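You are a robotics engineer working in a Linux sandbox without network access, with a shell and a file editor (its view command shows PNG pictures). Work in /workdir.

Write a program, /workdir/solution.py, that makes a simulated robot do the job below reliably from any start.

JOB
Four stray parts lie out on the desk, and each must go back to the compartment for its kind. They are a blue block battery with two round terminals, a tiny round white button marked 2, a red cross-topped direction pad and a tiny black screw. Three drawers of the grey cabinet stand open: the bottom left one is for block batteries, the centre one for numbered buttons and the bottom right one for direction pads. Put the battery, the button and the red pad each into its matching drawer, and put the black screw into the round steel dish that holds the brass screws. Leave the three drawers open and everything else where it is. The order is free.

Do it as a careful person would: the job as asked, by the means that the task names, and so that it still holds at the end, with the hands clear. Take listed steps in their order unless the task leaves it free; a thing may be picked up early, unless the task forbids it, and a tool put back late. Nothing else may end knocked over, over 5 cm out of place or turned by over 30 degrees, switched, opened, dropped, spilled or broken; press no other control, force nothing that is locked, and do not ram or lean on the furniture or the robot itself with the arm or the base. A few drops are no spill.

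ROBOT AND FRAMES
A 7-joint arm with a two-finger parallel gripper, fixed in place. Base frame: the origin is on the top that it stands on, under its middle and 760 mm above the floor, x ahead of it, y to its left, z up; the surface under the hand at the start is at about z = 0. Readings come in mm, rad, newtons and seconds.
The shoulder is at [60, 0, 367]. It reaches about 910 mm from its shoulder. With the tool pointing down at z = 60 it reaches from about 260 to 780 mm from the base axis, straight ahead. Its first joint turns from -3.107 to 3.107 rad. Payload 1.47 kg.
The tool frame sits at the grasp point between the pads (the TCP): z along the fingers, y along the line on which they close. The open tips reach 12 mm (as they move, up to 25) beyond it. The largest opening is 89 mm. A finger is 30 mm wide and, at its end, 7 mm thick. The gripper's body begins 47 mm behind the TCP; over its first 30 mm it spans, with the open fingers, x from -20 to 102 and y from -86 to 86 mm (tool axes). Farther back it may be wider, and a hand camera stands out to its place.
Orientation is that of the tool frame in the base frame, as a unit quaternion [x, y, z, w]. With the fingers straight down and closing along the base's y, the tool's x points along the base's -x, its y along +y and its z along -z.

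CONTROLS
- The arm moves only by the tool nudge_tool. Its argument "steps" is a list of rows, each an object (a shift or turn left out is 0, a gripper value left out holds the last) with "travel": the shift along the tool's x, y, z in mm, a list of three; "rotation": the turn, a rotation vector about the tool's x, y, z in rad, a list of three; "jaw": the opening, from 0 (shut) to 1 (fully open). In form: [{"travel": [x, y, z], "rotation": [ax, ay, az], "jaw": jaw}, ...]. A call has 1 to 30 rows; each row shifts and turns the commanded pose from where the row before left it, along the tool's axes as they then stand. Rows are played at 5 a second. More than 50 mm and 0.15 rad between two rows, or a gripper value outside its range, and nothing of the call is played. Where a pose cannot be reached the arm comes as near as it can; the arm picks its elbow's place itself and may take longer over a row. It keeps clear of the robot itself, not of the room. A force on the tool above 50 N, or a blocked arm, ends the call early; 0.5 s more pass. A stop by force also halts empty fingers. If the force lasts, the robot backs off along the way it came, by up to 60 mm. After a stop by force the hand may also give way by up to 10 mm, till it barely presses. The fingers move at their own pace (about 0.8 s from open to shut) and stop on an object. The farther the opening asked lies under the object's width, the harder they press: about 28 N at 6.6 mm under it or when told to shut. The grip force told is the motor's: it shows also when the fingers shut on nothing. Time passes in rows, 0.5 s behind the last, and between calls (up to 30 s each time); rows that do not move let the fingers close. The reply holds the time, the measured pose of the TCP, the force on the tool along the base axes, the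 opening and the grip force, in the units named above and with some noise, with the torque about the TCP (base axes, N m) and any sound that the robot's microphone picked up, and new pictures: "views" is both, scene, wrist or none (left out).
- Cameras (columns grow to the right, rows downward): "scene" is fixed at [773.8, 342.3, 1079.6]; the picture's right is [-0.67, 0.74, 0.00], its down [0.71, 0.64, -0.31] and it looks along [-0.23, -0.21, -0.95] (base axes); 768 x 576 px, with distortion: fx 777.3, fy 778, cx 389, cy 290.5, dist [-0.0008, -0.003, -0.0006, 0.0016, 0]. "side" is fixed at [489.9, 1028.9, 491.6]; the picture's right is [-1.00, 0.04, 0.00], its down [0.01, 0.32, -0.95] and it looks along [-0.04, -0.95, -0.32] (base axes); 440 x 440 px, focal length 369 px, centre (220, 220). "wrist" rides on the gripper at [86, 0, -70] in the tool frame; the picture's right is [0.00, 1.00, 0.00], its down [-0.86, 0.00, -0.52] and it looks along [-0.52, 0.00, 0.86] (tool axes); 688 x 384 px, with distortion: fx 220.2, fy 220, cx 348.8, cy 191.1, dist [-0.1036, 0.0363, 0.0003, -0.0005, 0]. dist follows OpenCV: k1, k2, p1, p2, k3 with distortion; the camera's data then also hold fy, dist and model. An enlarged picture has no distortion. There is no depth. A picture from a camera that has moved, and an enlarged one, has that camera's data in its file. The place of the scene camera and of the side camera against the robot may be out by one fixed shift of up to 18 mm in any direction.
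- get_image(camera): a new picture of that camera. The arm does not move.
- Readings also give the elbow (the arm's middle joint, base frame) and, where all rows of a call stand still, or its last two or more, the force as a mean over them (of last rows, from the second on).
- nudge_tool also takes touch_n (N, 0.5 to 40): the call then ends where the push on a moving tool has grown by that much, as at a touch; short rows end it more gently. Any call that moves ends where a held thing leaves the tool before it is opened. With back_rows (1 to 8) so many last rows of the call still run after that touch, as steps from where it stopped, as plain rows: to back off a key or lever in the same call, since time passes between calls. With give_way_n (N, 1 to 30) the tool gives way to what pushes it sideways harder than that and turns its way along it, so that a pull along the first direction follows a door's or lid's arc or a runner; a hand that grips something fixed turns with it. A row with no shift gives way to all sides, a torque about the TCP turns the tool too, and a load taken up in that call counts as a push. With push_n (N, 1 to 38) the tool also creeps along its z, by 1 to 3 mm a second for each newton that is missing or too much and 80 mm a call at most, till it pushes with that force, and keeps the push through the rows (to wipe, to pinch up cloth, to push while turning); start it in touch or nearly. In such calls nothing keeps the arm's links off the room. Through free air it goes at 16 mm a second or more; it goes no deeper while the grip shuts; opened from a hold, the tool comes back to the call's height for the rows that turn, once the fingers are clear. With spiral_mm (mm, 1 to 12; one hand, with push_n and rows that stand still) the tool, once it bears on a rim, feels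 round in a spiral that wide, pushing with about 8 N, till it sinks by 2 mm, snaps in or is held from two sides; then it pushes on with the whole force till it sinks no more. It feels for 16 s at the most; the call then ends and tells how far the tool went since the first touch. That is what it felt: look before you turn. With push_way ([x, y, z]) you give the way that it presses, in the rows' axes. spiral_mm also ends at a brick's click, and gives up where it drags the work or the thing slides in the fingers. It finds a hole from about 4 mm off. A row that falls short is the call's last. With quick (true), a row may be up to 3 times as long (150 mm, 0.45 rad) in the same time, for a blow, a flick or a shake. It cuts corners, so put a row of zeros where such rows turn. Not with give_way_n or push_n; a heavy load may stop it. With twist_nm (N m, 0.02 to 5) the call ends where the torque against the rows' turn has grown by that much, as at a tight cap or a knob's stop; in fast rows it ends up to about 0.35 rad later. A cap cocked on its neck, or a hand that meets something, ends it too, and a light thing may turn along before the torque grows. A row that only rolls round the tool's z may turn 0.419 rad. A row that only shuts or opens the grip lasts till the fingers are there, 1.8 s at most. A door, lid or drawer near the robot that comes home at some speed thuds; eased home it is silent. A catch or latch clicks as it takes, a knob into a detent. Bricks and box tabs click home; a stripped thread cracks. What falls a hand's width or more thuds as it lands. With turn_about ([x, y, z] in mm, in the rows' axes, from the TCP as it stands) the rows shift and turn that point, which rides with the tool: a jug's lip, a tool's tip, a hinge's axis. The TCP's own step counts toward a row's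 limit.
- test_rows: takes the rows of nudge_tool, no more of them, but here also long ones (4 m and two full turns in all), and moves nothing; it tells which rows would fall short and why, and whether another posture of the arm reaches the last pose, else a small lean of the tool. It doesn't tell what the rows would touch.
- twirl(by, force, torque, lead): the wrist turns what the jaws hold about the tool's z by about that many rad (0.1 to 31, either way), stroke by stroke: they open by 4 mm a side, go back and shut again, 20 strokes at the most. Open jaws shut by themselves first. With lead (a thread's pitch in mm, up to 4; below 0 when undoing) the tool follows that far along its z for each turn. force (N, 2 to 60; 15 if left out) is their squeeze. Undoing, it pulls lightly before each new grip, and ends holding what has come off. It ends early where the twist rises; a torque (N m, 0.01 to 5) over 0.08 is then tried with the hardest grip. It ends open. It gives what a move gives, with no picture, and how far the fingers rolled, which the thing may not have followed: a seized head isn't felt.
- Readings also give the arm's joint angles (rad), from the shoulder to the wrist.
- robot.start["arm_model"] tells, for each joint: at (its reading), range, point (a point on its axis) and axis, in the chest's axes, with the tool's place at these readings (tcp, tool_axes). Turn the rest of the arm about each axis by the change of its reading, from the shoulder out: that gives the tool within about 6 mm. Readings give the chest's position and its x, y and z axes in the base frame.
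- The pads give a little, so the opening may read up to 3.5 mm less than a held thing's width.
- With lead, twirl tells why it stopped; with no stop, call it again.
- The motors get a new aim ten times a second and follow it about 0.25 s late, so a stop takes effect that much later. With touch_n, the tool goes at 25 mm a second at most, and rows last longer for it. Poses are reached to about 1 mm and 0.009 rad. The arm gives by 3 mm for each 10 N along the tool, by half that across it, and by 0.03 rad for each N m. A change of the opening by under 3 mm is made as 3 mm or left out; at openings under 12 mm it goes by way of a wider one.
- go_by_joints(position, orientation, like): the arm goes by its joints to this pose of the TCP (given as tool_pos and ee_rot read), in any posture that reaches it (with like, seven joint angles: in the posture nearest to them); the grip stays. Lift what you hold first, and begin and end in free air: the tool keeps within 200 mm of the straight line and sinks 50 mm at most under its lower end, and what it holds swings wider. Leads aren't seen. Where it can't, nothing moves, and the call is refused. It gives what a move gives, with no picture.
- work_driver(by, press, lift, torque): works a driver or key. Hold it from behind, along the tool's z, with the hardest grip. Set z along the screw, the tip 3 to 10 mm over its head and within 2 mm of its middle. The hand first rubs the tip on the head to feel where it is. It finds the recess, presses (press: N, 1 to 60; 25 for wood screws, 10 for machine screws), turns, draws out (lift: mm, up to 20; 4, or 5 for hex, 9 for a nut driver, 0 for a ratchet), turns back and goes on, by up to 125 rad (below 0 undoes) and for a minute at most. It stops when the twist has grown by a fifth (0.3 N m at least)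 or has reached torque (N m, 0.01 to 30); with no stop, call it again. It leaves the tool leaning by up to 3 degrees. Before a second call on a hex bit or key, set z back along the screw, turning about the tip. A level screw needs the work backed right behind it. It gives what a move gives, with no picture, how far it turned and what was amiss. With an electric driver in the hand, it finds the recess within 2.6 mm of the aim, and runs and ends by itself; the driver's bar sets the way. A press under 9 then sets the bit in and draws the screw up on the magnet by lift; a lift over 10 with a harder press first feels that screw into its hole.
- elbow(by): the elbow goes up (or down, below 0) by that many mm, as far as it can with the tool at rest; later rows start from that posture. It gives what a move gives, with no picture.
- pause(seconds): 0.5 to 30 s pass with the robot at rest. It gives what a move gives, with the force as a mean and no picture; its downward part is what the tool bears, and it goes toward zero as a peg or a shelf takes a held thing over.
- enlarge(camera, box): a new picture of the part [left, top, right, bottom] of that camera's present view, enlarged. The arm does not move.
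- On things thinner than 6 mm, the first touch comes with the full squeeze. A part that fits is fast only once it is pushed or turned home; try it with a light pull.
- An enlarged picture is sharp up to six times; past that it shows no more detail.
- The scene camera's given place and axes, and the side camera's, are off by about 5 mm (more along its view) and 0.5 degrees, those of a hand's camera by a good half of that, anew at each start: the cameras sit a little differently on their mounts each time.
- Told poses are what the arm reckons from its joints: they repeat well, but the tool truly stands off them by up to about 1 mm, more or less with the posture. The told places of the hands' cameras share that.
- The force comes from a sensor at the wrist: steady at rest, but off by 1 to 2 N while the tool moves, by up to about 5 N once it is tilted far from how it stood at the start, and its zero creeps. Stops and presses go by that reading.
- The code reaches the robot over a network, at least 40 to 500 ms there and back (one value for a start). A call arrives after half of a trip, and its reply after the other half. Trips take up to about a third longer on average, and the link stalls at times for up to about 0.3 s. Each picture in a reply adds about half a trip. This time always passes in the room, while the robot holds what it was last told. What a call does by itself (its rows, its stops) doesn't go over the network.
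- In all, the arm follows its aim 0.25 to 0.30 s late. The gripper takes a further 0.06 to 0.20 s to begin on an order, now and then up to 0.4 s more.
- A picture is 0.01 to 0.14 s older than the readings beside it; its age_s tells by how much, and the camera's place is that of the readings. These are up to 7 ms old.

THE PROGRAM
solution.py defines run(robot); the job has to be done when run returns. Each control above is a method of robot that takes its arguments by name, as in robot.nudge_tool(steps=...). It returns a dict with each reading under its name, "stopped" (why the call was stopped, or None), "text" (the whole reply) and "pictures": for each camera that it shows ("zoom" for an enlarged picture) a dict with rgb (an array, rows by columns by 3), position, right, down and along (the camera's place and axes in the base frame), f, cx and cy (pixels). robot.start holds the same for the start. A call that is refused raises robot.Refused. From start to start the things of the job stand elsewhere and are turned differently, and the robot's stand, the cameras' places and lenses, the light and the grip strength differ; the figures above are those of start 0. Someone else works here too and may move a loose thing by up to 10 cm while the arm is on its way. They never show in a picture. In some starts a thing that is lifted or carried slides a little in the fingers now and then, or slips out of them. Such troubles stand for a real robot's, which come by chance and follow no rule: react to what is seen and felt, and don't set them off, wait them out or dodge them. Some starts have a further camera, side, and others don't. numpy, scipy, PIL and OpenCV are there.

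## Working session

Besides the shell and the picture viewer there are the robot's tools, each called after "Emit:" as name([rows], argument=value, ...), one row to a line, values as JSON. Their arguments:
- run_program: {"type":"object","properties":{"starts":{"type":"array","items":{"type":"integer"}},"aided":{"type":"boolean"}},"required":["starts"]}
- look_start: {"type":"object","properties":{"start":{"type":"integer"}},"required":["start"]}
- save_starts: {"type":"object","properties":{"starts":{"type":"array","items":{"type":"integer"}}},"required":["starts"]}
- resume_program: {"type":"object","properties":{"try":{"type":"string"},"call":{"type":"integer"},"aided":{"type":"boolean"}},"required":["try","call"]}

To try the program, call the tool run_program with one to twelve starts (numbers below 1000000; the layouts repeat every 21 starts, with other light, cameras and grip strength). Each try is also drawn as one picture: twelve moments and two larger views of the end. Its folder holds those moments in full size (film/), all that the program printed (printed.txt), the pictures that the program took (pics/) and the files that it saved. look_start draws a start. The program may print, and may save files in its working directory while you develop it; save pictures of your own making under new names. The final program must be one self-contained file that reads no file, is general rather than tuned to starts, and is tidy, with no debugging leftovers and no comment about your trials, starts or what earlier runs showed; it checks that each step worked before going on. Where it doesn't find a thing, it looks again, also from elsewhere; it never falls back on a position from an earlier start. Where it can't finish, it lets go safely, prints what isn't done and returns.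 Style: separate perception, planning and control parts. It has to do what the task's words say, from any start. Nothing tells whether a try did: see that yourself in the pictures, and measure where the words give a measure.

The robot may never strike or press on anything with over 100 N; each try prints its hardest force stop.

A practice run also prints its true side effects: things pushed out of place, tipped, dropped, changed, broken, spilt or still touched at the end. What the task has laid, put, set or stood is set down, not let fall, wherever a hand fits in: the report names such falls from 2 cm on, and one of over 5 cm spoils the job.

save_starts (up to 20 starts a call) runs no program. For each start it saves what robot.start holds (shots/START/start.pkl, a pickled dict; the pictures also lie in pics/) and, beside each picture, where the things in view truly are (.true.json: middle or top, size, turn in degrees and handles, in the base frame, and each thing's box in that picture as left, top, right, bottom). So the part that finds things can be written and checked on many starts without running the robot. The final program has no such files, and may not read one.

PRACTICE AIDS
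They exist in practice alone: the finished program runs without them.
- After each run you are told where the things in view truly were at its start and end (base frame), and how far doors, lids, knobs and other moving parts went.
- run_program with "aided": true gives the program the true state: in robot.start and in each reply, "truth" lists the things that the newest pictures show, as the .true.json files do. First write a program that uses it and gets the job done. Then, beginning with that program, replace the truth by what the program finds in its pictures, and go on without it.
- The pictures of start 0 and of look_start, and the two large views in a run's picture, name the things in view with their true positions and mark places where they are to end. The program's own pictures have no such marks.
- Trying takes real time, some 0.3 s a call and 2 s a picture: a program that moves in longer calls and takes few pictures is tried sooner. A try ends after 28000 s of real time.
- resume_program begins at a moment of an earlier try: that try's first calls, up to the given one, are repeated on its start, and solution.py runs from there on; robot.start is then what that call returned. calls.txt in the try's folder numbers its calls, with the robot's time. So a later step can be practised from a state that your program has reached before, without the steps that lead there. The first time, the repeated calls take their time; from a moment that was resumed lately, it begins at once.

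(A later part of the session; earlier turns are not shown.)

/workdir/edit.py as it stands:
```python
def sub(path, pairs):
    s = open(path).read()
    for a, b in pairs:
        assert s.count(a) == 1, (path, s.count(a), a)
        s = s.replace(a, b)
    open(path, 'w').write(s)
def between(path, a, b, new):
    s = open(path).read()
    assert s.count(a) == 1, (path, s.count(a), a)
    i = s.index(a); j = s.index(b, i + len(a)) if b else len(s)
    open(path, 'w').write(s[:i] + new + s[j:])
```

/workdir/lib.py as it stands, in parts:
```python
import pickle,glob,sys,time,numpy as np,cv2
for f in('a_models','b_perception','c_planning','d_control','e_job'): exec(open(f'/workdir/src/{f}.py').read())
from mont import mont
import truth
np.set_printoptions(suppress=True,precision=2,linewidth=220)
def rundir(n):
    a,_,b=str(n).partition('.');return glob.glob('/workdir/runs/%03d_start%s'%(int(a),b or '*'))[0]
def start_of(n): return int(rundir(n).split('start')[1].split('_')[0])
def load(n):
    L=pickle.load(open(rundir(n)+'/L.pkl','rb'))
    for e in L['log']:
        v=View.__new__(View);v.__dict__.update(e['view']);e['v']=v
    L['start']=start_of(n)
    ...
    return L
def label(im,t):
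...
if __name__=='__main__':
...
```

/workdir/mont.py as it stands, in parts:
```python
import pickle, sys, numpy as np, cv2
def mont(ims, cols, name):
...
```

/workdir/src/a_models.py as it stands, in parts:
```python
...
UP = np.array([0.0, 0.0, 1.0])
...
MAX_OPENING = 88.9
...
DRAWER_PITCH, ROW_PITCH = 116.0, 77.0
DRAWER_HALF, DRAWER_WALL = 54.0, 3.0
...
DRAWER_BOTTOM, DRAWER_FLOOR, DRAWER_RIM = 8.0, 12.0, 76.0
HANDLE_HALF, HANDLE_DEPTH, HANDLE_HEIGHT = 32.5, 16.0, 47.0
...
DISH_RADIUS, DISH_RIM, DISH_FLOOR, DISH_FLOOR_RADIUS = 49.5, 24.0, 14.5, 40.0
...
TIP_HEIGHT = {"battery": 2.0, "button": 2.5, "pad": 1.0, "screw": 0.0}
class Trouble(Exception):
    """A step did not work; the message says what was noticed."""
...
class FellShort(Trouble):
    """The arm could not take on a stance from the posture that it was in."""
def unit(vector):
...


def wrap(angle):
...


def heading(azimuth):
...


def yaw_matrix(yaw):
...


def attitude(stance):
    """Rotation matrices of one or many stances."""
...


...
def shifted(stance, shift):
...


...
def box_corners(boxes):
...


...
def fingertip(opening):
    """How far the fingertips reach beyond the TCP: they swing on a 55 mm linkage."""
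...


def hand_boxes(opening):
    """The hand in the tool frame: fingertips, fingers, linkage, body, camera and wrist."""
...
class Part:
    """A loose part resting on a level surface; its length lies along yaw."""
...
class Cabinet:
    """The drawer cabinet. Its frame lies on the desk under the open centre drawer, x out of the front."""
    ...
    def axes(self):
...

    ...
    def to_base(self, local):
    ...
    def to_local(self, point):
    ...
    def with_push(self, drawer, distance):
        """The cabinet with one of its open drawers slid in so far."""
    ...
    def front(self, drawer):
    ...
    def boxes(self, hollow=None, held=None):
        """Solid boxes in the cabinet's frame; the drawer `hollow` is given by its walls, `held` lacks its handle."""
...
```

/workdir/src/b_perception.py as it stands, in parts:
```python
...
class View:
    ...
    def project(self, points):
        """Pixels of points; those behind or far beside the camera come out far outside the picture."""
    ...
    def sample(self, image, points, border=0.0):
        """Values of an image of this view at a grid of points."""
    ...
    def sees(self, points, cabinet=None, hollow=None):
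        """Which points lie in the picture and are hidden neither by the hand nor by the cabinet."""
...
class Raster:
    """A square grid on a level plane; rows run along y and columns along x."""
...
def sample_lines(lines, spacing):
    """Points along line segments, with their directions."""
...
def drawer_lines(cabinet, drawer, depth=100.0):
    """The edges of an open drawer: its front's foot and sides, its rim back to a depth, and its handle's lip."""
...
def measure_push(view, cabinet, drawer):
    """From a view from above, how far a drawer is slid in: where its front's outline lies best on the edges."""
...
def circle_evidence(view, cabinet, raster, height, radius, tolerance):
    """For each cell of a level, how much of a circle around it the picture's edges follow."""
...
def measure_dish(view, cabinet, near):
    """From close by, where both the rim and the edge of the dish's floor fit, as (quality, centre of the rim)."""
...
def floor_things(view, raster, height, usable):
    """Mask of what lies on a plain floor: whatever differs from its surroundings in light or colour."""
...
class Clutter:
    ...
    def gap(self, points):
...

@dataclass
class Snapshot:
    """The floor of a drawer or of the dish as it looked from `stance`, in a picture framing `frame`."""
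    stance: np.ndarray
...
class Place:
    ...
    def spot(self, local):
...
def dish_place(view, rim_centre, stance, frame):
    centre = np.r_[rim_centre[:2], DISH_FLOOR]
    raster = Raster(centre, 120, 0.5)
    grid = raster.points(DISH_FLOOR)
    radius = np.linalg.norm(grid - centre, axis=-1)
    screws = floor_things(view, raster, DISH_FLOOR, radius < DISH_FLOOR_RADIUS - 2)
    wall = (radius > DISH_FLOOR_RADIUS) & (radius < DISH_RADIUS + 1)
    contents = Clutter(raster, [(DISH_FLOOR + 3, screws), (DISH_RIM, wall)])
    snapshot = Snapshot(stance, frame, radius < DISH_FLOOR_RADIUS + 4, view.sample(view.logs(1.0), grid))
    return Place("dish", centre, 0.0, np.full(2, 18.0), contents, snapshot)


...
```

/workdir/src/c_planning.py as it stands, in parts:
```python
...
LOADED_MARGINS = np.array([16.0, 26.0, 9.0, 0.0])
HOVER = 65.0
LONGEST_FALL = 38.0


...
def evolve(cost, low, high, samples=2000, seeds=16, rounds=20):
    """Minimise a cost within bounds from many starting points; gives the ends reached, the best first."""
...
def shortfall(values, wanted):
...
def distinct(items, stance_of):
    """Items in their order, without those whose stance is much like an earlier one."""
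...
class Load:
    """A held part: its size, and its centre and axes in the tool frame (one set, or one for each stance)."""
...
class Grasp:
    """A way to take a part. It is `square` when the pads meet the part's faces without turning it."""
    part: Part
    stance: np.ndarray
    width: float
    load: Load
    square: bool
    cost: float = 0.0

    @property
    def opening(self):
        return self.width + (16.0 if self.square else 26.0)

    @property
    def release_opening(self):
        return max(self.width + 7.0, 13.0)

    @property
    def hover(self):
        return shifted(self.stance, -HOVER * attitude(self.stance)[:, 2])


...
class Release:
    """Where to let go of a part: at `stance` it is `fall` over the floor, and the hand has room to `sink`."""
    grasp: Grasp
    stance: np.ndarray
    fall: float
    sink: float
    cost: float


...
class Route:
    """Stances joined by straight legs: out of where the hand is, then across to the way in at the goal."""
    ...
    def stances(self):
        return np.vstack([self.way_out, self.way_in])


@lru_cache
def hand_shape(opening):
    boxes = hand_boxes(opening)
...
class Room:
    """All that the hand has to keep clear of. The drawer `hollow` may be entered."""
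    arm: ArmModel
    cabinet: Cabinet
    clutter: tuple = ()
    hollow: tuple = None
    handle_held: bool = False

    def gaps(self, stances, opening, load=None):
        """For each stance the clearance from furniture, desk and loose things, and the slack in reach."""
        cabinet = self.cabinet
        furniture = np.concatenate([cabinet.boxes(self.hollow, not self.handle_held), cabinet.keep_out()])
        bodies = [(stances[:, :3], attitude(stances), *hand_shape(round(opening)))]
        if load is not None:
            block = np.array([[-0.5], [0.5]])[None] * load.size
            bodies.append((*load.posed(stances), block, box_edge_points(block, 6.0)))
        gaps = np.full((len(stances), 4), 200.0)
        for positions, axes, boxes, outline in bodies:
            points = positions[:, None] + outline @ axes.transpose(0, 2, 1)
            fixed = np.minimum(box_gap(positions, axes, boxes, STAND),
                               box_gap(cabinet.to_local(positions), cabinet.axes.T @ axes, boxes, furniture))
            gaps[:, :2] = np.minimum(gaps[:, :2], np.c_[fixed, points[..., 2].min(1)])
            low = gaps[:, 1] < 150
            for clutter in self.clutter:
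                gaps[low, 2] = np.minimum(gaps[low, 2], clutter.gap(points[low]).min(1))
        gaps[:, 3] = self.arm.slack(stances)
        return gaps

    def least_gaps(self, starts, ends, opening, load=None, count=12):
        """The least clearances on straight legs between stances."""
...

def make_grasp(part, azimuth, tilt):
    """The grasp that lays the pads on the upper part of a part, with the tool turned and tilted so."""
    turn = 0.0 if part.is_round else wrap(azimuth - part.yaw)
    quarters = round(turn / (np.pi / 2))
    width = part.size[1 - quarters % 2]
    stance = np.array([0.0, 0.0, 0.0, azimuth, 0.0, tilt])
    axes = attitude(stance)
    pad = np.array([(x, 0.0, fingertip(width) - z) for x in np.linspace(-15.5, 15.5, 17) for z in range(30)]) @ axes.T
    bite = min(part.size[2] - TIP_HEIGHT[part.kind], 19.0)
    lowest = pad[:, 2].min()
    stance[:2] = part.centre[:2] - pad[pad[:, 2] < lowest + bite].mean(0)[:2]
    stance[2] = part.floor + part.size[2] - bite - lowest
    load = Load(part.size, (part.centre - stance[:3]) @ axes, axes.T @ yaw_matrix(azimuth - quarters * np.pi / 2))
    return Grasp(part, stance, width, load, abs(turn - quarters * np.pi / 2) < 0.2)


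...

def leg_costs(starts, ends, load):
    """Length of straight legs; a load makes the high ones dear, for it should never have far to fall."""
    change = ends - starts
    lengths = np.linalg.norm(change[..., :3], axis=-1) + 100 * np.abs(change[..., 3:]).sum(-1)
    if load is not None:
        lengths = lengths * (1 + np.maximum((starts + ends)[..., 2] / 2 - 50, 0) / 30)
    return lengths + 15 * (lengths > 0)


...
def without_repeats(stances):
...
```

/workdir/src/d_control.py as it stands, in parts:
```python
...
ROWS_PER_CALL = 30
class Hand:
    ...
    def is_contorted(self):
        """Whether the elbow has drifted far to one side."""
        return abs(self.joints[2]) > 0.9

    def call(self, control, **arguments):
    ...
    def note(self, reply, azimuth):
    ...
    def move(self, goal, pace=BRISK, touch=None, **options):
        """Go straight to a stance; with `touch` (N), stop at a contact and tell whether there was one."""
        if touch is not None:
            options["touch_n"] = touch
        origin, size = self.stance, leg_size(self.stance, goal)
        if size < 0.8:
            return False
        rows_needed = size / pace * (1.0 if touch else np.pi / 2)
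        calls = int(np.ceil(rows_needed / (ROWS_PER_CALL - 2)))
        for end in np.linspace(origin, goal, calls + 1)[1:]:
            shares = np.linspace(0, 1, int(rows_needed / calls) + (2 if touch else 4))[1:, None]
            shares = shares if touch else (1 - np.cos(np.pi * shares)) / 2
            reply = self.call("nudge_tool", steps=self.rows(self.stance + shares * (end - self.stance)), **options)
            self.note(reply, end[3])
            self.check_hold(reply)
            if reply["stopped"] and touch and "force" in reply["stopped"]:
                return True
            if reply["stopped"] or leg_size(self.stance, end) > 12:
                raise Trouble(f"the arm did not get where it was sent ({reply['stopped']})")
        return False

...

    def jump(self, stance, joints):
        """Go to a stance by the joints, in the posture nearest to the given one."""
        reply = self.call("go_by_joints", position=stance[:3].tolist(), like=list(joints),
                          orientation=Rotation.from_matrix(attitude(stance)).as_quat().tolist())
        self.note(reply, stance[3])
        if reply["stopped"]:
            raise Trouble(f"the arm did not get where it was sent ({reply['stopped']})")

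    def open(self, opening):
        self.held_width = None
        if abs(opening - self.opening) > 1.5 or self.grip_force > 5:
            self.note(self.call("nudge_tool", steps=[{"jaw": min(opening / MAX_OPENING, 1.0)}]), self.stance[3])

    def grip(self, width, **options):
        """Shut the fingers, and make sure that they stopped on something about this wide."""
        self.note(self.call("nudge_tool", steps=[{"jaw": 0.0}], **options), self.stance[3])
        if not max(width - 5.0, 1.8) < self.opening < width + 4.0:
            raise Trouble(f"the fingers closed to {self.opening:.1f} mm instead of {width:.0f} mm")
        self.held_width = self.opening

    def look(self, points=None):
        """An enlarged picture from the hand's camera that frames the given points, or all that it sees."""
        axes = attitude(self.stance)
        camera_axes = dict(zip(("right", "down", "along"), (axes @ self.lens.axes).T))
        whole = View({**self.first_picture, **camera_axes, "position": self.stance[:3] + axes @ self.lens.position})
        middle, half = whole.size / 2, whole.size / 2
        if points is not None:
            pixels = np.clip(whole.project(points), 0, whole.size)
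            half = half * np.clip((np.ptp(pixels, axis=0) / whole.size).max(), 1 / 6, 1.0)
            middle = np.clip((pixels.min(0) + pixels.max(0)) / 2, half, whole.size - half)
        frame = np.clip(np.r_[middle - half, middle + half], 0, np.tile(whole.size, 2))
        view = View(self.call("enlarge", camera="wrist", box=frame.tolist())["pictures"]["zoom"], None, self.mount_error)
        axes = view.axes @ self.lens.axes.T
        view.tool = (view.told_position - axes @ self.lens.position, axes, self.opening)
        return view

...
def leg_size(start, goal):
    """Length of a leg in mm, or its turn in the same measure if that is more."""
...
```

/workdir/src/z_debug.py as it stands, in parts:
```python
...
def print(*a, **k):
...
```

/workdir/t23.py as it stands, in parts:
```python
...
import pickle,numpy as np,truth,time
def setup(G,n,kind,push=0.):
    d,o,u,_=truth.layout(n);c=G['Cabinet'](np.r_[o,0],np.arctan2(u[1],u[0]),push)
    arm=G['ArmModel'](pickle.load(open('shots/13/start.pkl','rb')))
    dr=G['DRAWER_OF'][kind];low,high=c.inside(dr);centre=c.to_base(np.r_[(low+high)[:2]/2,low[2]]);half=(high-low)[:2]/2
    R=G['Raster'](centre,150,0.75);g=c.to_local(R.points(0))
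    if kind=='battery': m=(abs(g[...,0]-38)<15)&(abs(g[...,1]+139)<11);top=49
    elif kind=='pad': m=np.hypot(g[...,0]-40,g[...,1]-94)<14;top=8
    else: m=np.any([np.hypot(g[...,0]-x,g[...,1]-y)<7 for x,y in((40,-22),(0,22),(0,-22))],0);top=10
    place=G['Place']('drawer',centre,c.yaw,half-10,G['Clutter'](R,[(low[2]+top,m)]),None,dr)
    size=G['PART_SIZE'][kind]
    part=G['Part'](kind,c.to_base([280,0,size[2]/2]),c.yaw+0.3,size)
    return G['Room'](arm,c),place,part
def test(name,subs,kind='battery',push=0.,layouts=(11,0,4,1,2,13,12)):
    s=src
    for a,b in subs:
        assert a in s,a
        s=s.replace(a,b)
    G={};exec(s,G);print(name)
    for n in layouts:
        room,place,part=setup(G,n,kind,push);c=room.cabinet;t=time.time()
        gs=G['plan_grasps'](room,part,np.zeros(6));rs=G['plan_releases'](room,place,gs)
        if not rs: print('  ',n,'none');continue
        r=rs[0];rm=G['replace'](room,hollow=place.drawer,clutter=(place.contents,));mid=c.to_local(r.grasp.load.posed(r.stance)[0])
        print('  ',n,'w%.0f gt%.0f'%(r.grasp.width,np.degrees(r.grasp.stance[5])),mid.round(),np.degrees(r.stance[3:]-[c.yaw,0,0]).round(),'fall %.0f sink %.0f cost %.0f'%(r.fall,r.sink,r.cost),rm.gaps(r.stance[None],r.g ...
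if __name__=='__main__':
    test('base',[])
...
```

```bash
cd /workdir && cat > t28.py <<'EOF'
exec(open('lib.py').read().split("if __name__")[0])
ims=[]
for r,i,d,p in (('11',10,(-1,0),0),('11',19,(0,1),0),('11',23,(1,0),0),('12.14',41,(0,1),60),('12.11',10,(-1,0),0),('12.11',14,(0,1),6)):
    L=load(r);e=L['log'][i];c=Cabinet(e['cab'][0],e['cab'][1]).with_push(d,p);v=e['v'];im=v.rgb.copy()
    pts,_=sample_lines(drawer_lines(c,d,25.),4.);pts=c.to_base(pts)
    for q,s in zip(v.project(pts),v.sees(pts,c)): cv2.circle(im,(int(q[0]),int(q[1])),1,(255,0,0) if s else (0,0,255),-1)
    ims.append(label(im,f'{r} {i}'))
mont(ims,2,'v/m.png')
EOF
python3 t28.py
```

```text
(no output)
```

View /workdir/v/m.png

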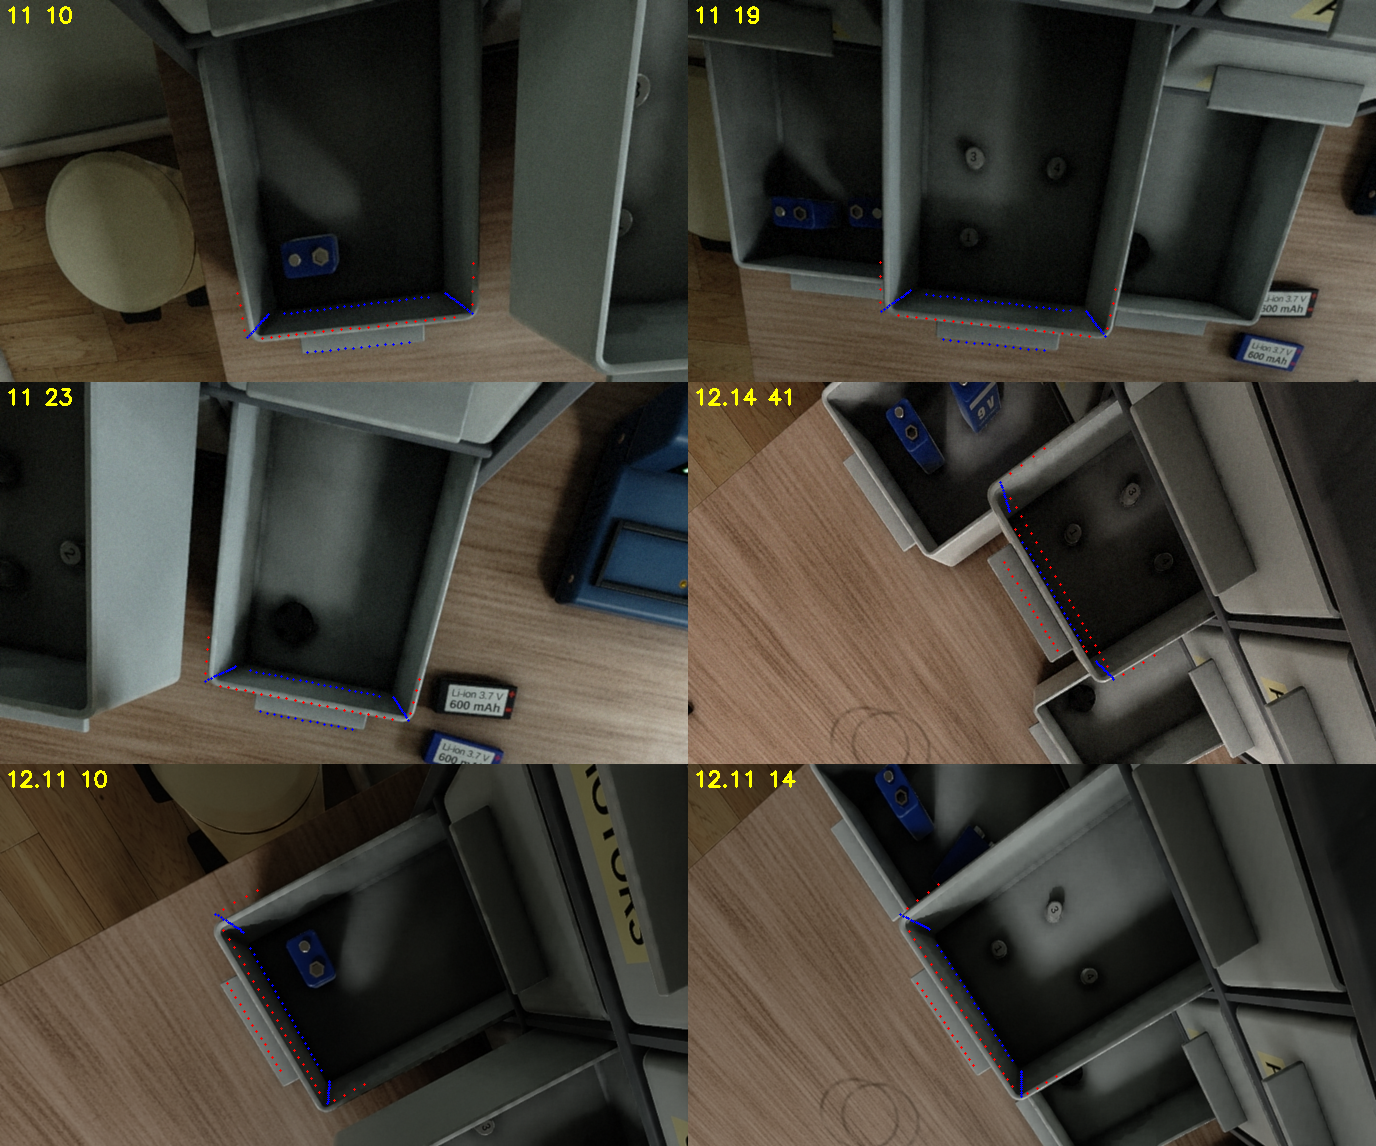

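```bash
cd /workdir && cat > t29.py <<'EOF'
exec(open('lib.py').read().split("if __name__")[0])
for r in sys.argv[1:]:
    L=load(r);t=L['tcab'];last=None;out=[]
    for i,e in enumerate(L['log']):
        if e['cab'] and (last is None or (e['cab'][0]!=last).any()):
            last=e['cab'][0];c=Cabinet(*e['cab'][:2]);out.append('%d:%s/%.1f'%(i,t.to_local(c.origin)[:2].round(1),np.degrees(wrap(c.yaw-t.yaw))))
    print(r,L['mount'],*out)
EOF
python3 t29.py 11 12.11 12.12 12.13 12.14
```

```text
11 [ 2.25  1.14 -0.72] 2:[-2.2 -0.8]/0.0 10:[-1.5  1.1]/-0.1 11:[-1.1  1.5]/-0.1 15:[-1.   1.7]/-0.2 20:[-1.3  1.6]/-0.1 24:[-1.2  1.6]/-0.1 28:[-1.1  1.8]/-0.1 32:[-1.2  1.8]/-0.0
12.11 [ 1.41 -1.35 -2.4 ] 2:[ 2.8 -3.9]/0.4 10:[-5.5 -2. ]/0.2 11:[-2.8  1.2]/0.1 15:[-2.5  1.2]/-0.0 19:[-2.3  1.8]/0.1
12.12 [-0.43 -1.28  0.06] 2:[ 0.8 -5.6]/0.1 10:[-1.  1.]/-0.2 11:[-0.9  1.3]/-0.1 17:[-0.9  1.2]/-0.1 21:[-0.7  1.3]/-0.1
12.13 [ 1.21 -0.13 -0.6 ] 2:[ 0.5 -2.9]/0.0 10:[ 0.7 -0.2]/-0.0 11:[1.1 0.1]/-0.1 14:[ 1.4 -0.1]/-0.1 17:[1.7 0.1]/-0.1 20:[2.  0.2]/-0.1 23:[2.1 0.7]/-0.3 26:[ 0.  -2.1]/1.0 29:[1.4 0.1]/-0.0 33:[1.3 0.2]/-0.0 37:[0.8 0.2]/0.0
12.14 [ 2.87 -1.28  1.11] 2:[ 0.6 -2.4]/-0.1 10:[-0.8 -0.5]/-0.0 11:[-0.6 -0.4]/-0.0 19:[-1.1 -0.5]/-0.1 30:[-1.2 -0.5]/-0.1 38:[-1.2 -0.5]/-0.1 42:[-1.6  0.6]/-0.5 45:[-1.8  0.1]/0.3 48:[-2.  0.]/0.3 54:[-2.1 -0.2]/0.3 57:[-2.1 -0.2]/0.4 60:[-3.1  0.1]/0.5 63:[-3.  0.]/0.5
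```

```bash
cd /workdir && python3 - <<'EOF'
from edit import *
between('src/b_perception.py', 'def measure_push(', 'def measure_white', '''def measure_push(view, cabinet, drawer):
    """From a view from above, how far a drawer is slid in: where its front's outline lies best on the edges."""
    logs, pushes, scores = view.logs(1.0), np.arange(-6.0, 121.0), []
    lip = HANDLE_DEPTH, HANDLE_HEIGHT
    lines = [[(x, -half, z), (x, half, z)] for (x, z), half in
             ((lip, HANDLE_HALF), ((0, DRAWER_RIM), DRAWER_HALF - 4), ((-DRAWER_WALL, DRAWER_FLOOR), DRAWER_HALF - 8))]
    lines += [[(8, y, HANDLE_HEIGHT), (HANDLE_DEPTH, y, HANDLE_HEIGHT)] for y in (-HANDLE_HALF, HANDLE_HALF)]
    outline, directions = sample_lines(lines, 2.0)
    for push in pushes:
        moved = cabinet.with_push(drawer, push)
        points = moved.to_base(outline + (moved.front(drawer), drawer[0] * DRAWER_PITCH, drawer[1] * ROW_PITCH))
        across = 1.5 * unit(np.cross(directions @ moved.axes.T, points - view.position))
        before, after = view.sample(logs, np.array([points - across, points + across]))
        steps = np.tanh(np.linalg.norm(after - before, axis=1) / 0.25)[view.sees(points + 5 * UP, moved, drawer)]
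        scores.append(steps.sum() / max(len(steps), 0.7 * len(points)))
    return float(pushes[np.argmax(scores)])


''')
EOF
python3 t27.py | grep -v dish
```

```text
11 [(10, -1, 0.0), (13, -1, 0.0), (14, -1, 1.0), (18, -1, 1.0), (19, 0, 1.0), (22, 0, 1.0), (23, 1, 1.0), (26, 1, 1.0), (27, 1, 1.0), (31, 1, 2.0), (37, 1, 1.0)]
12.11 [(10, -1, -4.0), (13, -1, -2.0), (14, 0, 3.0), (17, 0, 4.0), (18, 1, -2.0), (21, 1, -1.0)]
12.12 [(10, -1, -3.0), (15, -1, -3.0), (16, 0, -2.0), (19, 0, -2.0), (20, 1, -2.0), (23, 1, -2.0)]
12.13 [(10, -1, -2.0), (13, -1, -2.0), (16, -1, -2.0), (19, -1, -2.0), (22, -1, -2.0), (25, -1, -2.0), (28, 0, -4.0), (31, 0, -3.0), (32, 1, -2.0), (35, 1, -2.0), (36, 1, -2.0), (40, 1, -3.0)]
12.14 [(10, -1, 0.0), (18, -1, 0.0), (29, -1, 0.0), (37, -1, 0.0), (40, -1, 0.0), (41, 0, 52.0), (44, 0, 54.0), (47, 0, 54.0), (53, 0, 54.0), (56, 0, 55.0), (59, 0, 57.0), (62, 1, 1.0), (65, 1, 1.0)]
```

```bash
cd /workdir && python3 - <<'EOF'
from edit import *
between('src/b_perception.py', 'def measure_dish(', 'def brass_area', '''def measure_dish(view, cabinet, near, leeway):
    """From close by, where both the rim and the edge of the dish's floor fit best, as (quality, centre of the rim)."""
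    raster = Raster(near, DISH_RADIUS + leeway + 8, 1.0)
    score = sum(circle_evidence(view, cabinet, raster, height, radius, 1.2)
                for height, radius in ((DISH_RIM, DISH_RADIUS), (DISH_FLOOR, DISH_FLOOR_RADIUS))) / 2
    centres = raster.points(DISH_RIM)
    allowed = np.linalg.norm((centres - near)[..., :2], axis=-1) <= leeway
    return score[allowed].max(), centres[allowed][score[allowed].argmax()]


''')
EOF
cat > t27.py <<'EOF'
exec(open('lib.py').read().split("if __name__")[0])
for r in sys.argv[1:]:
    L=load(r);t=np.array(L['truth']['screw dish']['centre'],float);out=[]
    for i,e in enumerate(L['log']):
        if not e['cab']: continue
        c=Cabinet(e['cab'][0],e['cab'][1]);v=e['v']
        if e['tag'] in('dish_in_place',):
            q,p=measure_dish(v,c,t,7);print(r,i,e['tag'],'q %.2f'%q,(p-t)[:2],[round(max(measure_dish(v,c,t+d*heading(a),7)[0] for a in np.arange(0,6.2,0.5)),2) for d in (14,20,30,50)])
EOF
python3 t27.py 11 12.11 12.12 12.13 12.14; python3 lib.py 12.11 25 29
```

```text
11 41 dish_in_place q 0.68 [ 1.5 -0.5] [np.float64(0.51), np.float64(0.38), np.float64(0.19), np.float64(0.14)]
12.11 25 dish_in_place q 0.46 [-3.5 -0.5] [np.float64(0.35), np.float64(0.41), np.float64(0.54), np.float64(0.13)]
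12.11 29 dish_in_place q 0.79 [-3.5 -1.5] [np.float64(0.59), np.float64(0.46), np.float64(0.23), np.float64(0.11)]
12.11 41 dish_in_place q 0.79 [-3.5 -1.5] [np.float64(0.61), np.float64(0.44), np.float64(0.27), np.float64(0.1)]
12.12 27 dish_in_place q 0.63 [-1.5 -1.5] [np.float64(0.47), np.float64(0.32), np.float64(0.14), np.float64(0.13)]
12.14 69 dish_in_place q 0.68 [5.5 1.5] [np.float64(0.57), np.float64(0.42), np.float64(0.32), np.float64(0.18)]
```

View /workdir/v/m.png

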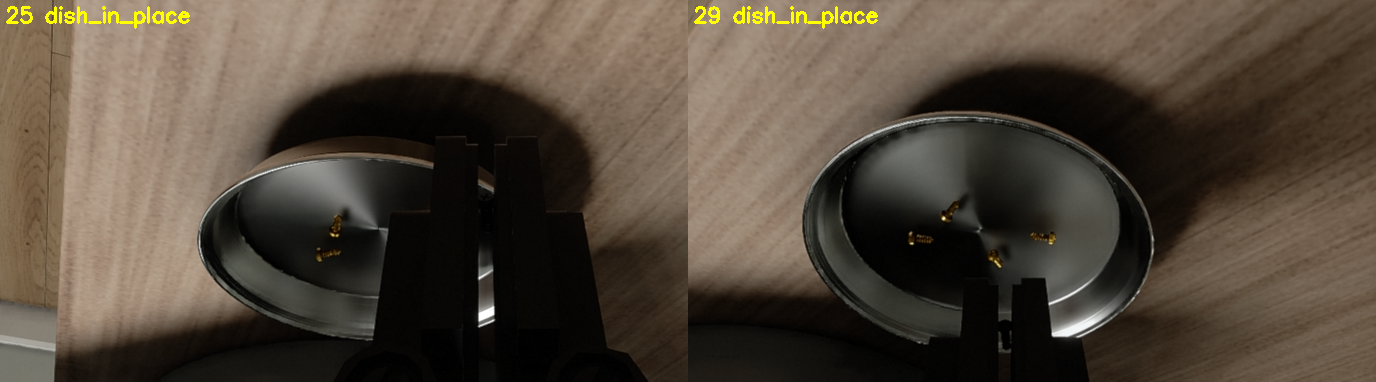

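```bash
cd /workdir && python3 - <<'EOF'
from edit import *
P='src/b_perception.py'
sub(P, [
("floor_things(view, raster, DISH_FLOOR, radius < DISH_FLOOR_RADIUS - 2)", "floor_things(view, raster, DISH_FLOOR, radius < DISH_FLOOR_RADIUS - 6)"),
("wall = (radius > DISH_FLOOR_RADIUS) &", "wall = (radius > DISH_FLOOR_RADIUS - 4) &"),
("radius < DISH_FLOOR_RADIUS + 4, view", "radius < DISH_FLOOR_RADIUS, view"),
])
P='src/c_planning.py'
sub(P, [
("LONGEST_FALL = 38.0\n", """# The most that a part's centre may sink once it is let go, even if it then topples.
LONGEST_DROP = 44.0
"""),
('''    """A way to take a part. It is `square` when the pads meet the part's faces without turning it."""
    part: Part
''', '''    """A way to take a part. It is `square` when the pads meet the part's faces, and not its edges."""
    part: Part
    purchase: Purchase
'''),
('''@dataclass
class Grasp:
''', '''@dataclass(frozen=True)
class Purchase:
    """Where the pads lie on a part: how far down from its top, and how far along it from its middle."""
    bite: float = 19.0
    offset: float = 0.0
    cost: float = 0.0


@dataclass
class Grasp:
'''),
("        return self.width + (16.0 if self.square else 26.0)\n", "        return self.width + 16.0\n"),
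('''    """Where to let go of a part: at `stance` it is `fall` over the floor, and the hand has room to `sink`."""''',
 '''    """Where to let go of a part: from `stance` it would `drop` at the most, and the hand has room to `sink`."""'''),
("    fall: float\n", "    drop: float\n"),
('''        return np.vstack([self.way_out, self.way_in])
''', '''        return np.vstack([self.way_out, self.way_in])

    def extended(self, shift):
        return Route(self.way_out, without_repeats(np.vstack([self.way_in, shifted(self.way_in[-1], shift)])))
'''),
('''The drawer `hollow` may be entered."""''', '''The drawer `hollow` may be entered, and `held` taken by its handle."""'''),
("    handle_held: bool = False\n", "    held: tuple = None\n"),
("cabinet.boxes(self.hollow, not self.handle_held)", "cabinet.boxes(self.hollow, self.held)"),
])
between(P, 'def make_grasp(', 'def leg_costs', '''def purchases(part):
    """A battery may also be held by its very end, which lets it reach further down into a drawer."""
    if part.kind != "battery":
        return [Purchase()]
    if part.size[2] == max(part.size):
        return [Purchase(), Purchase(bite=11.0, cost=5.0)]
    return [Purchase(), Purchase(offset=-24.0, cost=5.0), Purchase(offset=24.0, cost=5.0)]


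def make_grasp(part, purchase, azimuth, tilt):
    """The grasp that lays the pads on the upper part of a part, with the tool turned and tilted so."""
    turn = 0.0 if part.is_round else wrap(azimuth - part.yaw)
    quarters = round(turn / (np.pi / 2))
    square = abs(turn - quarters * np.pi / 2) < 0.2
    if square:
        width, size, yaw = part.size[1 - quarters % 2], part.size, azimuth - quarters * np.pi / 2
    else:
        width = round(abs(np.sin(turn)) * part.size[0] + abs(np.cos(turn)) * part.size[1])
        size, yaw = (2 * part.radius, width, part.size[2]), azimuth
    stance = np.array([0.0, 0.0, 0.0, azimuth, 0.0, tilt])
    axes = attitude(stance)
    pad = np.array([(x, 0.0, fingertip(width) - z) for x in np.linspace(-15.5, 15.5, 17) for z in range(30)]) @ axes.T
    bite, lowest = min(part.size[2] - TIP_HEIGHT[part.kind], purchase.bite), pad[:, 2].min()
    stance[:3] = part.centre + purchase.offset * heading(part.yaw) - pad[pad[:, 2] < lowest + bite].mean(0)
    stance[2] = part.floor + part.size[2] - bite - lowest
    load = Load(size, (part.centre - stance[:3]) @ axes, axes.T @ yaw_matrix(yaw))
    return Grasp(part, purchase, stance, width, load, square)


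def plan_grasps(room, part, here):
    """The grasps of a part that keep clear of the furniture, the best first."""
    turns = [0, 180, 10, 190, -10, 170] if part.kind == "screw" else range(0, 360, 15)
    tilts = range(-50, 81, 5) if part.kind == "battery" else [0, -10, 10, -20, 20, -35, 35]
    by_opening = {}
    for purchase, turn, tilt in product(purchases(part), turns, tilts):
        if purchase.offset == 0 or turn % 180 == 0:
            grasp = make_grasp(part, purchase, part.yaw + np.radians(turn), np.radians(tilt))
            by_opening.setdefault(grasp.opening, []).append(grasp)
    feasible = []
    for opening, grasps in by_opening.items():
        stances = np.array([grasp.stance for grasp in grasps])
        gaps = room.least_gaps(np.array([grasp.hover for grasp in grasps]), stances, opening, count=5)
        askew = 0.0 if part.is_round else np.abs(wrap(4 * (stances[:, 3] - part.yaw))) / 4
        costs = (shortfall(gaps, (9, 0, 6, 25)) @ (3, 0, 2, 0.3) + 0.5 * np.abs(wrap(stances[:, 3] - here[3]))
                 + (20 if part.kind == "battery" else 60) * askew
                 + (4 if part.kind == "battery" else 60) * np.abs(stances[:, 5]))
        feasible += [replace(grasp, cost=cost + grasp.purchase.cost) for grasp, cost, gap in zip(grasps, costs, gaps)
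                     if gap[0] > 3 and gap[1] > -0.5 and gap[3] > 2]
    return sorted(feasible, key=lambda grasp: grasp.cost)


def plan_handle_grips(room, drawer, pushed_in):
    """Stances that hold a drawer's handle by its ends and stay clear while it slides in so far, the best first."""
    cabinet, grips = room.cabinet, []
    now = cabinet.pushed_in.get(drawer, 0.0)
    sliding = replace(room, cabinet=cabinet.with_push(drawer, max(now, pushed_in) + 12), held=drawer)
    handle = np.array([cabinet.front(drawer) + 3, drawer[0] * DRAWER_PITCH, drawer[1] * ROW_PITCH + HANDLE_HEIGHT])
    tips = box_corners(hand_boxes(2 * HANDLE_HALF)[:2]).reshape(-1, 3)
    for tilt in np.radians(np.r_[35:86:5, -35:-86:-5]):
        stance = np.array([0.0, 0.0, 0.0, cabinet.yaw + np.pi * (tilt > 0), 0.0, tilt])
        corners = tips @ attitude(stance).T @ cabinet.axes
        foremost = corners[corners[:, 0].argmin()] * [1, 0, 1]
        stance[:3] = cabinet.to_base(handle - foremost + 14.0 * (abs(tilt) / (np.pi / 2)) ** 3 * UP)
        ends = [shifted(stance, away * cabinet.outward) for away in (now - pushed_in, HANDLE_APPROACH)]
        gaps = sliding.least_gaps(np.array([stance, stance]), np.array(ends), MAX_OPENING, count=6).min(0)
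        if (gaps > (4, 12, 4, 2)).all():
            grips.append((shortfall(gaps, (12, 25, 15, 30)) @ (3, 1, 2, 0.5) + 10 * abs(abs(tilt) - 1.1), stance))
    return [stance for _, stance in sorted(grips, key=lambda grip: grip[0])]


def plan_releases(room, place, grasps):
    """Ways to set a part down in a place with one of its grasps, the best first.

    A battery is set down squarely on a face, which may be the next one round the closing line;
    the flat parts may lean a little and then settle by themselves. A part that is held by its edges
    may turn in the fingers, so it goes only onto the open desk.
    """
    room, groups = replace(room, hollow=place.drawer, clutter=(place.contents,)), {}
    for grasp in grasps:
        if grasp.square or place.name == "desk":
            key = grasp.width, grasp.square, grasp.purchase
            groups.setdefault(key, {}).setdefault(round(grasp.stance[5], 2), grasp)
    releases = []
    for best_by_tilt in islice(groups.values(), 4):
        part = grasps[0].part
        quarters = (0, -1, 1) if part.kind == "battery" and part.size[2] < max(part.size) else (0,)
        holds = sorted(((tilt + quarter * np.pi / 2, grasp, abs(quarter)) for tilt, grasp in best_by_tilt.items()
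                        for quarter in quarters if abs(tilt + quarter * np.pi / 2) < 1.45), key=lambda hold: hold[0])
        releases += search_releases(room, place, holds)
    return distinct(sorted(releases, key=lambda release: release.cost), lambda release: release.stance)


def search_releases(room, place, holds):
    """Optimise where to let go, over holds of one kind given as (tilt when level, grasp, quarter turns)."""
    level_tilts, grasps, turned = zip(*holds)
    centres, axes = (np.array([getattr(grasp.load, name) for grasp in grasps]) for name in ("centre", "axes"))
    hold_costs = np.array([grasp.cost for grasp in grasps]) + 5 * np.array(turned)
    size, opening, floor = grasps[0].load.size, grasps[0].release_opening, place.centre[2]
    tips = box_corners(hand_boxes(grasps[0].width)[:2]).reshape(-1, 3)
    lean = 0.07 if grasps[0].part.kind == "battery" else 0.7

    def posed(values):
        """The stances and loads, how high the parts hang, and how far their centres could drop."""
        hold = values[:, 6].astype(int)
        load = Load(size, centres[hold], axes[hold])
        stances = np.c_[np.zeros((len(values), 3)), values[:, 3:5], values[:, 5] + np.take(level_tilts, hold)]
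        middle, turn = load.posed(stances)
        half_height = np.abs(turn[:, 2]) @ size / 2
        lowest = np.minimum(middle[:, 2] - half_height, (attitude(stances)[:, 2] @ tips.T).min(1))
        stances[:, :2] = (place.spot(values[:, :2]) - middle)[:, :2]
        stances[:, 2] = floor + values[:, 2] - lowest
        height = stances[:, 2] + middle[:, 2] - floor
        return stances, load, height - half_height, height - min(size) / 2

    def cost(values):
        stances, load, hang, drop = posed(values)
        gaps = room.gaps(stances, opening, load)
        return (shortfall(gaps, (7, 0, 4, 2)) @ (3, 0, 2.5, 2) + shortfall(gaps, (4.5, 0, 1.5, 30)) @ (6, 0, 6, 0.08)
                + 0.6 * hang + 0.5 * np.maximum(hang - 16, 0) + 4 * np.maximum(drop - LONGEST_DROP + 1, 0)
                + 8 * np.abs(values[:, 4:6]).sum(1) + hold_costs[values[:, 6].astype(int)]
                + np.linalg.norm(values[:, :2] / place.half, axis=1))

    values, costs = evolve(cost, [*-place.half, 0, -np.pi, -lean, -lean, 0],
                           [*place.half, LONGEST_DROP, np.pi, lean, lean, len(holds) - 1e-6], 4000, 24, 26)
    stances, _, _, drops = posed(values)
    releases = []
    for stance, drop, value, total in zip(stances, drops, values, costs):
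        grasp, depths = grasps[int(value[6])], np.arange(0.0, value[2] + 4)
        gaps = room.gaps(shifted(np.tile(stance, (len(depths), 1)), -depths[:, None] * UP), opening, grasp.load)
        clear = np.logical_and.accumulate((gaps[:, 0] > 4) & (gaps[:, 2] > 1) & (gaps[:, 3] > 0))
        if clear[0] and drop <= LONGEST_DROP:
            releases.append(Release(grasp, stance, drop, depths[clear][-1], total))
    return releases


''')
sub(P, [("HOVER = 65.0\n", "HOVER, HANDLE_APPROACH = 65.0, 45.0\n")])

P='src/d_control.py'
sub(P, [
('''        """Whether the elbow has drifted far to one side."""
        return abs(self.joints[2]) > 0.9
''', '''        """Whether the elbow has drifted far to one side, or the wrist has turned over."""
        return abs(self.joints[2]) > 0.9 or abs(self.joints[4]) > 1.9 or self.joints[5] < -0.4
'''),
('''            if reply["stopped"] or leg_size(self.stance, end) > 12:
                raise Trouble(f"the arm did not get where it was sent ({reply['stopped']})")
''', '''            if reply["stopped"]:
                raise Trouble(f"the arm was stopped ({reply['stopped']})")
            if leg_size(self.stance, end) > 12:
                raise FellShort("the arm did not get where it was sent")
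'''),
])
between(P, '    def jump(', '    def open(', '''    def jump(self, stance, joints):
        """Go to a stance by the joints, in the posture nearest to the given one; failing that, roll the tool first."""
        goal = {"position": stance[:3].tolist(), "like": list(joints),
                "orientation": Rotation.from_matrix(attitude(stance)).as_quat().tolist()}
        try:
            reply = self.call("go_by_joints", **goal)
        except Trouble:
            roll = [{"rotation": [0.0, 0.0, 0.7 * (joints[6] - self.joints[6]) / ROWS_PER_CALL]}] * ROWS_PER_CALL
            self.note(self.call("nudge_tool", steps=roll), stance[3])
            reply = self.call("go_by_joints", **goal)
        self.note(reply, stance[3])
        if reply["stopped"]:
            raise Trouble(f"the arm was stopped ({reply['stopped']})")

''')
between(P, '    def grip(', '    def look(', '''    def grip(self, narrowest, widest, **options):
        """Shut the fingers, and make sure that they stopped on something of about the width expected."""
        self.note(self.call("nudge_tool", steps=[{"jaw": 0.0}], **options), self.stance[3])
        if not max(narrowest - 5.0, 1.8) < self.opening < widest + 4.0:
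            raise Trouble(f"the fingers closed to {self.opening:.1f} mm instead of {widest:.0f} mm")
        self.held_width = self.opening

''')
EOF
sed -i 's/^def setup(G,n,kind,push=0.):/def setup(G,n,kind,push=None):/; s/np.arctan2(u\[1\],u\[0\]),push)/np.arctan2(u[1],u[0]),push or {})/' t23.py
cat > t30.py <<'EOF'
exec(open('t23.py').read().split("def test")[0]);exec(src)
np.set_printoptions(suppress=True,precision=1,linewidth=200)
def show(n,kind,size=None):
    room,place,part=setup(globals(),n,kind);c=room.cabinet;t=time.time()
    if size: part=Part(kind,np.r_[part.centre[:2],size[2]/2],part.yaw,size)
    gs=plan_grasps(room,part,np.zeros(6));t1=time.time()-t;rs=plan_releases(room,place,gs)
    if not rs: print('  ',n,'none');return
    r=rs[0];rm=replace(room,hollow=place.drawer,clutter=(place.contents,));mid=c.to_local(r.grasp.load.posed(r.stance)[0])
    print('  ',n,r.grasp.purchase.bite,r.grasp.purchase.offset,'w%.0f gt%.0f'%(r.grasp.width,np.degrees(r.grasp.stance[5])),mid.round(),np.degrees(r.stance[3:]-[c.yaw,0,0]).round(),'drop %.0f sink %.0f cost %.0f'%(r.drop,r.sink,r.cost),rm.gaps(r.stance[None],r.grasp.release_opening,r.grasp.load)[0].round(1),len(rs),'%.1f %.1fs'%(t1,time.time()-t))
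if __name__=='__main__':
  for kind,size in (('battery',None),('battery',(45,26,17.5)),('battery',(45,17.5,26)),('button',None),('pad',None)):
    print(kind,size)
    for n in (11,0,4,1,2,13,12,17): show(n,kind,size)
EOF
python3 t30.py
```

```text
battery None
   11 11.0 0.0 w18 gt60 [  52. -110.   63.] [-171.    1.   63.] drop 42 sink 4 cost 46 [ 5.  39.6  5.8  3.5] 2 1.0 4.0s
   0 11.0 0.0 w18 gt55 [  51. -108.   57.] [-177.    3.   58.] drop 36 sink 1 cost 36 [ 5.4 33.2  7.9  2. ] 3 0.9 3.8s
   4 11.0 0.0 w18 gt55 [  50. -105.   57.] [-179.    0.   57.] drop 36 sink 2 cost 34 [ 6.  33.7  7.4  3. ] 8 0.9 3.9s
   1 19.0 0.0 w18 gt-40 [  -5. -131.   47.] [  9.   1. -41.] drop 26 sink 7 cost 18 [ 6.3 24.1 12.7  1.5] 26 0.9 3.8s
   2 19.0 0.0 w18 gt-25 [  -2. -129.   36.] [  4.  -1. -29.] drop 16 sink 3 cost 8 [ 6.1 12.7  9.6  4.6] 27 0.9 3.7s
   13 19.0 0.0 w18 gt-20 [  -3. -130.   36.] [ 12.   1. -23.] drop 15 sink 3 cost 4 [ 7.  12.4  6.8 20.2] 33 0.9 3.7s
   12 19.0 0.0 w18 gt-15 [   7. -116.   35.] [332.   0. -17.] drop 14 sink 3 cost 2 [ 8.6 12.   6.2 39.6] 25 0.9 3.7s
   17 19.0 0.0 w18 gt-40 [   4. -134.   37.] [  9.  -1. -39.] drop 17 sink 0 cost 17 [ 4.4 14.5  3.9  2.8] 23 0.9 3.9s
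battery (45, 26, 17.5)
   11 none
   0 none
   4 19.0 -24.0 w26 gt-25 [  34. -110.   65.] [-177.    0.   66.] drop 44 sink 0 cost 53 [ 4.5 41.9  4.4  1.4] 1 0.5 3.5s
   1 19.0 -24.0 w26 gt-25 [   7. -130.   57.] [-179.   -0.   61.] drop 36 sink 2 cost 36 [ 5.6 34.1  4.1  3.9] 7 0.6 3.4s
   2 19.0 24.0 w26 gt45 [  -5. -127.   51.] [ -0.   2. -43.] drop 30 sink 2 cost 29 [ 6.9 27.8  4.4  3.2] 14 0.5 3.3s
   13 19.0 24.0 w26 gt60 [  -3. -120.   41.] [-16.  -1. -27.] drop 20 sink 3 cost 27 [ 6.8 17.6  6.5  2.4] 23 0.5 3.2s
   12 19.0 0.0 w26 gt-25 [  10. -104.   29.] [314.   1. -23.] drop 8 sink 0 cost 16 [ 4.4 19.3  3.7 50.7] 28 0.5 3.3s
   17 19.0 24.0 w26 gt25 [  32. -109.   63.] [ -4.   1. -62.] drop 42 sink 3 cost 37 [ 6.9 26.   5.3 13.6] 6 0.5 3.3s
battery (45, 17.5, 26)
   11 none
   0 none
   4 19.0 24.0 w18 gt30 [  37. -107.   64.] [  2.  -1. -58.] drop 43 sink 2 cost 42 [ 5.9 34.7  6.9  5.2] 2 0.5 3.4s
   1 19.0 24.0 w18 gt35 [ -11. -133.   53.] [  5.  -1. -51.] drop 32 sink 3 cost 28 [ 7.1 29.5 10.9  6.9] 17 0.6 3.5s
   2 19.0 0.0 w18 gt-20 [  -7. -132.   40.] [  9.  -2. -23.] drop 20 sink 1 cost 19 [ 5.2 25.7  4.8  3.2] 23 0.5 3.4s
   13 19.0 0.0 w18 gt-25 [  -6. -127.   41.] [  2.  -1. -21.] drop 20 sink 2 cost 15 [ 6.4 26.2  4.8 11.2] 27 0.6 3.5s
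   12 19.0 0.0 w18 gt-30 [   7. -104.   34.] [321.   0. -27.] drop 14 sink 4 cost 8 [ 7.  20.1  4.4 50.3] 32 0.5 3.3s
   17 19.0 24.0 w18 gt45 [ -11. -134.   51.] [  5.  -2. -46.] drop 30 sink 2 cost 30 [ 6.9 27.7  8.8  4.2] 10 0.5 3.3s
button None
   11 19.0 0.0 w10 gt0 [ 32.   0. 107.] [16.  0. -7.] drop 13 sink 3 cost 10 [  7.  100.9   4.1  10.4] 15 0.1 0.8s
   0 19.0 0.0 w10 gt0 [ 41.   2. 106.] [ 1. -0. -1.] drop 12 sink 3 cost 9 [  7.  100.7   4.1  16.5] 14 0.1 0.8s
   4 19.0 0.0 w10 gt0 [ 17.  -0. 106.] [-16.  -1.  -4.] drop 12 sink 3 cost 8 [  7.1 100.6   4.9  30.2] 16 0.1 0.8s
   1 19.0 0.0 w10 gt0 [ 18.  -0. 106.] [-18.  -1.  -4.] drop 12 sink 3 cost 8 [  7.1 100.5   4.7  27.9] 17 0.1 0.8s
   2 19.0 0.0 w10 gt0 [ 18.  -0. 106.] [-18.  -1.  -4.] drop 12 sink 3 cost 8 [  7.1 100.5   4.7  30. ] 13 0.1 0.8s
   13 19.0 0.0 w10 gt0 [ 31.   0. 106.] [-27.  -0.  -1.] drop 12 sink 3 cost 8 [  7.  100.9   4.1  31.1] 16 0.1 0.8s
   12 19.0 0.0 w10 gt0 [ 29.  -0. 106.] [330.   0.  -2.] drop 12 sink 2 cost 9 [  7.1 100.9   4.   25.7] 16 0.1 0.8s
   17 19.0 0.0 w10 gt0 [ 19.   2. 106.] [-22.  -0.  -3.] drop 12 sink 3 cost 8 [  7.  100.6   5.1  27.9] 15 0.1 0.8s
pad None
   11 19.0 0.0 w25 gt0 [  1. 112.  41.] [ 36.   7. -24.] drop 25 sink 3 cost 19 [ 7.3 29.5  9.5  7.3] 18 0.1 0.8s
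   0 19.0 0.0 w25 gt0 [ 23. 119.  46.] [-32.  -8.  -7.] drop 30 sink 3 cost 24 [ 7.  38.1 18.8 37.2] 20 0.1 0.9s
   4 19.0 0.0 w25 gt0 [ 19. 115.  39.] [ 34.   0. -10.] drop 23 sink 2 cost 20 [ 6.5 32.2 12.2  2.8] 17 0.1 0.8s
   1 19.0 0.0 w25 gt0 [  2. 125.  42.] [ 32.  12. -17.] drop 26 sink 3 cost 20 [ 7.1 29.7 10.4 10.9] 15 0.1 0.8s
   2 19.0 0.0 w25 gt0 [ 12. 125.  41.] [ 34.  10. -11.] drop 25 sink 3 cost 19 [ 7.  30.9 10.9  8.6] 19 0.1 0.9s
   13 19.0 0.0 w25 gt0 [ 23. 119.  46.] [-32.  -8.  -7.] drop 30 sink 3 cost 24 [ 7.  38.1 18.8 34.1] 18 0.1 0.8s
   12 19.0 0.0 w25 gt0 [  7. 123.  41.] [ 33.  11. -15.] drop 25 sink 3 cost 20 [ 7.3 30.3 10.3  6.2] 17 0.1 0.8s
   17 19.0 0.0 w25 gt0 [ 18. 123.  44.] [-34.  -5.  -7.] drop 28 sink 3 cost 22 [ 7.  37.4 18.  33.6] 17 0.1 0.8s
```

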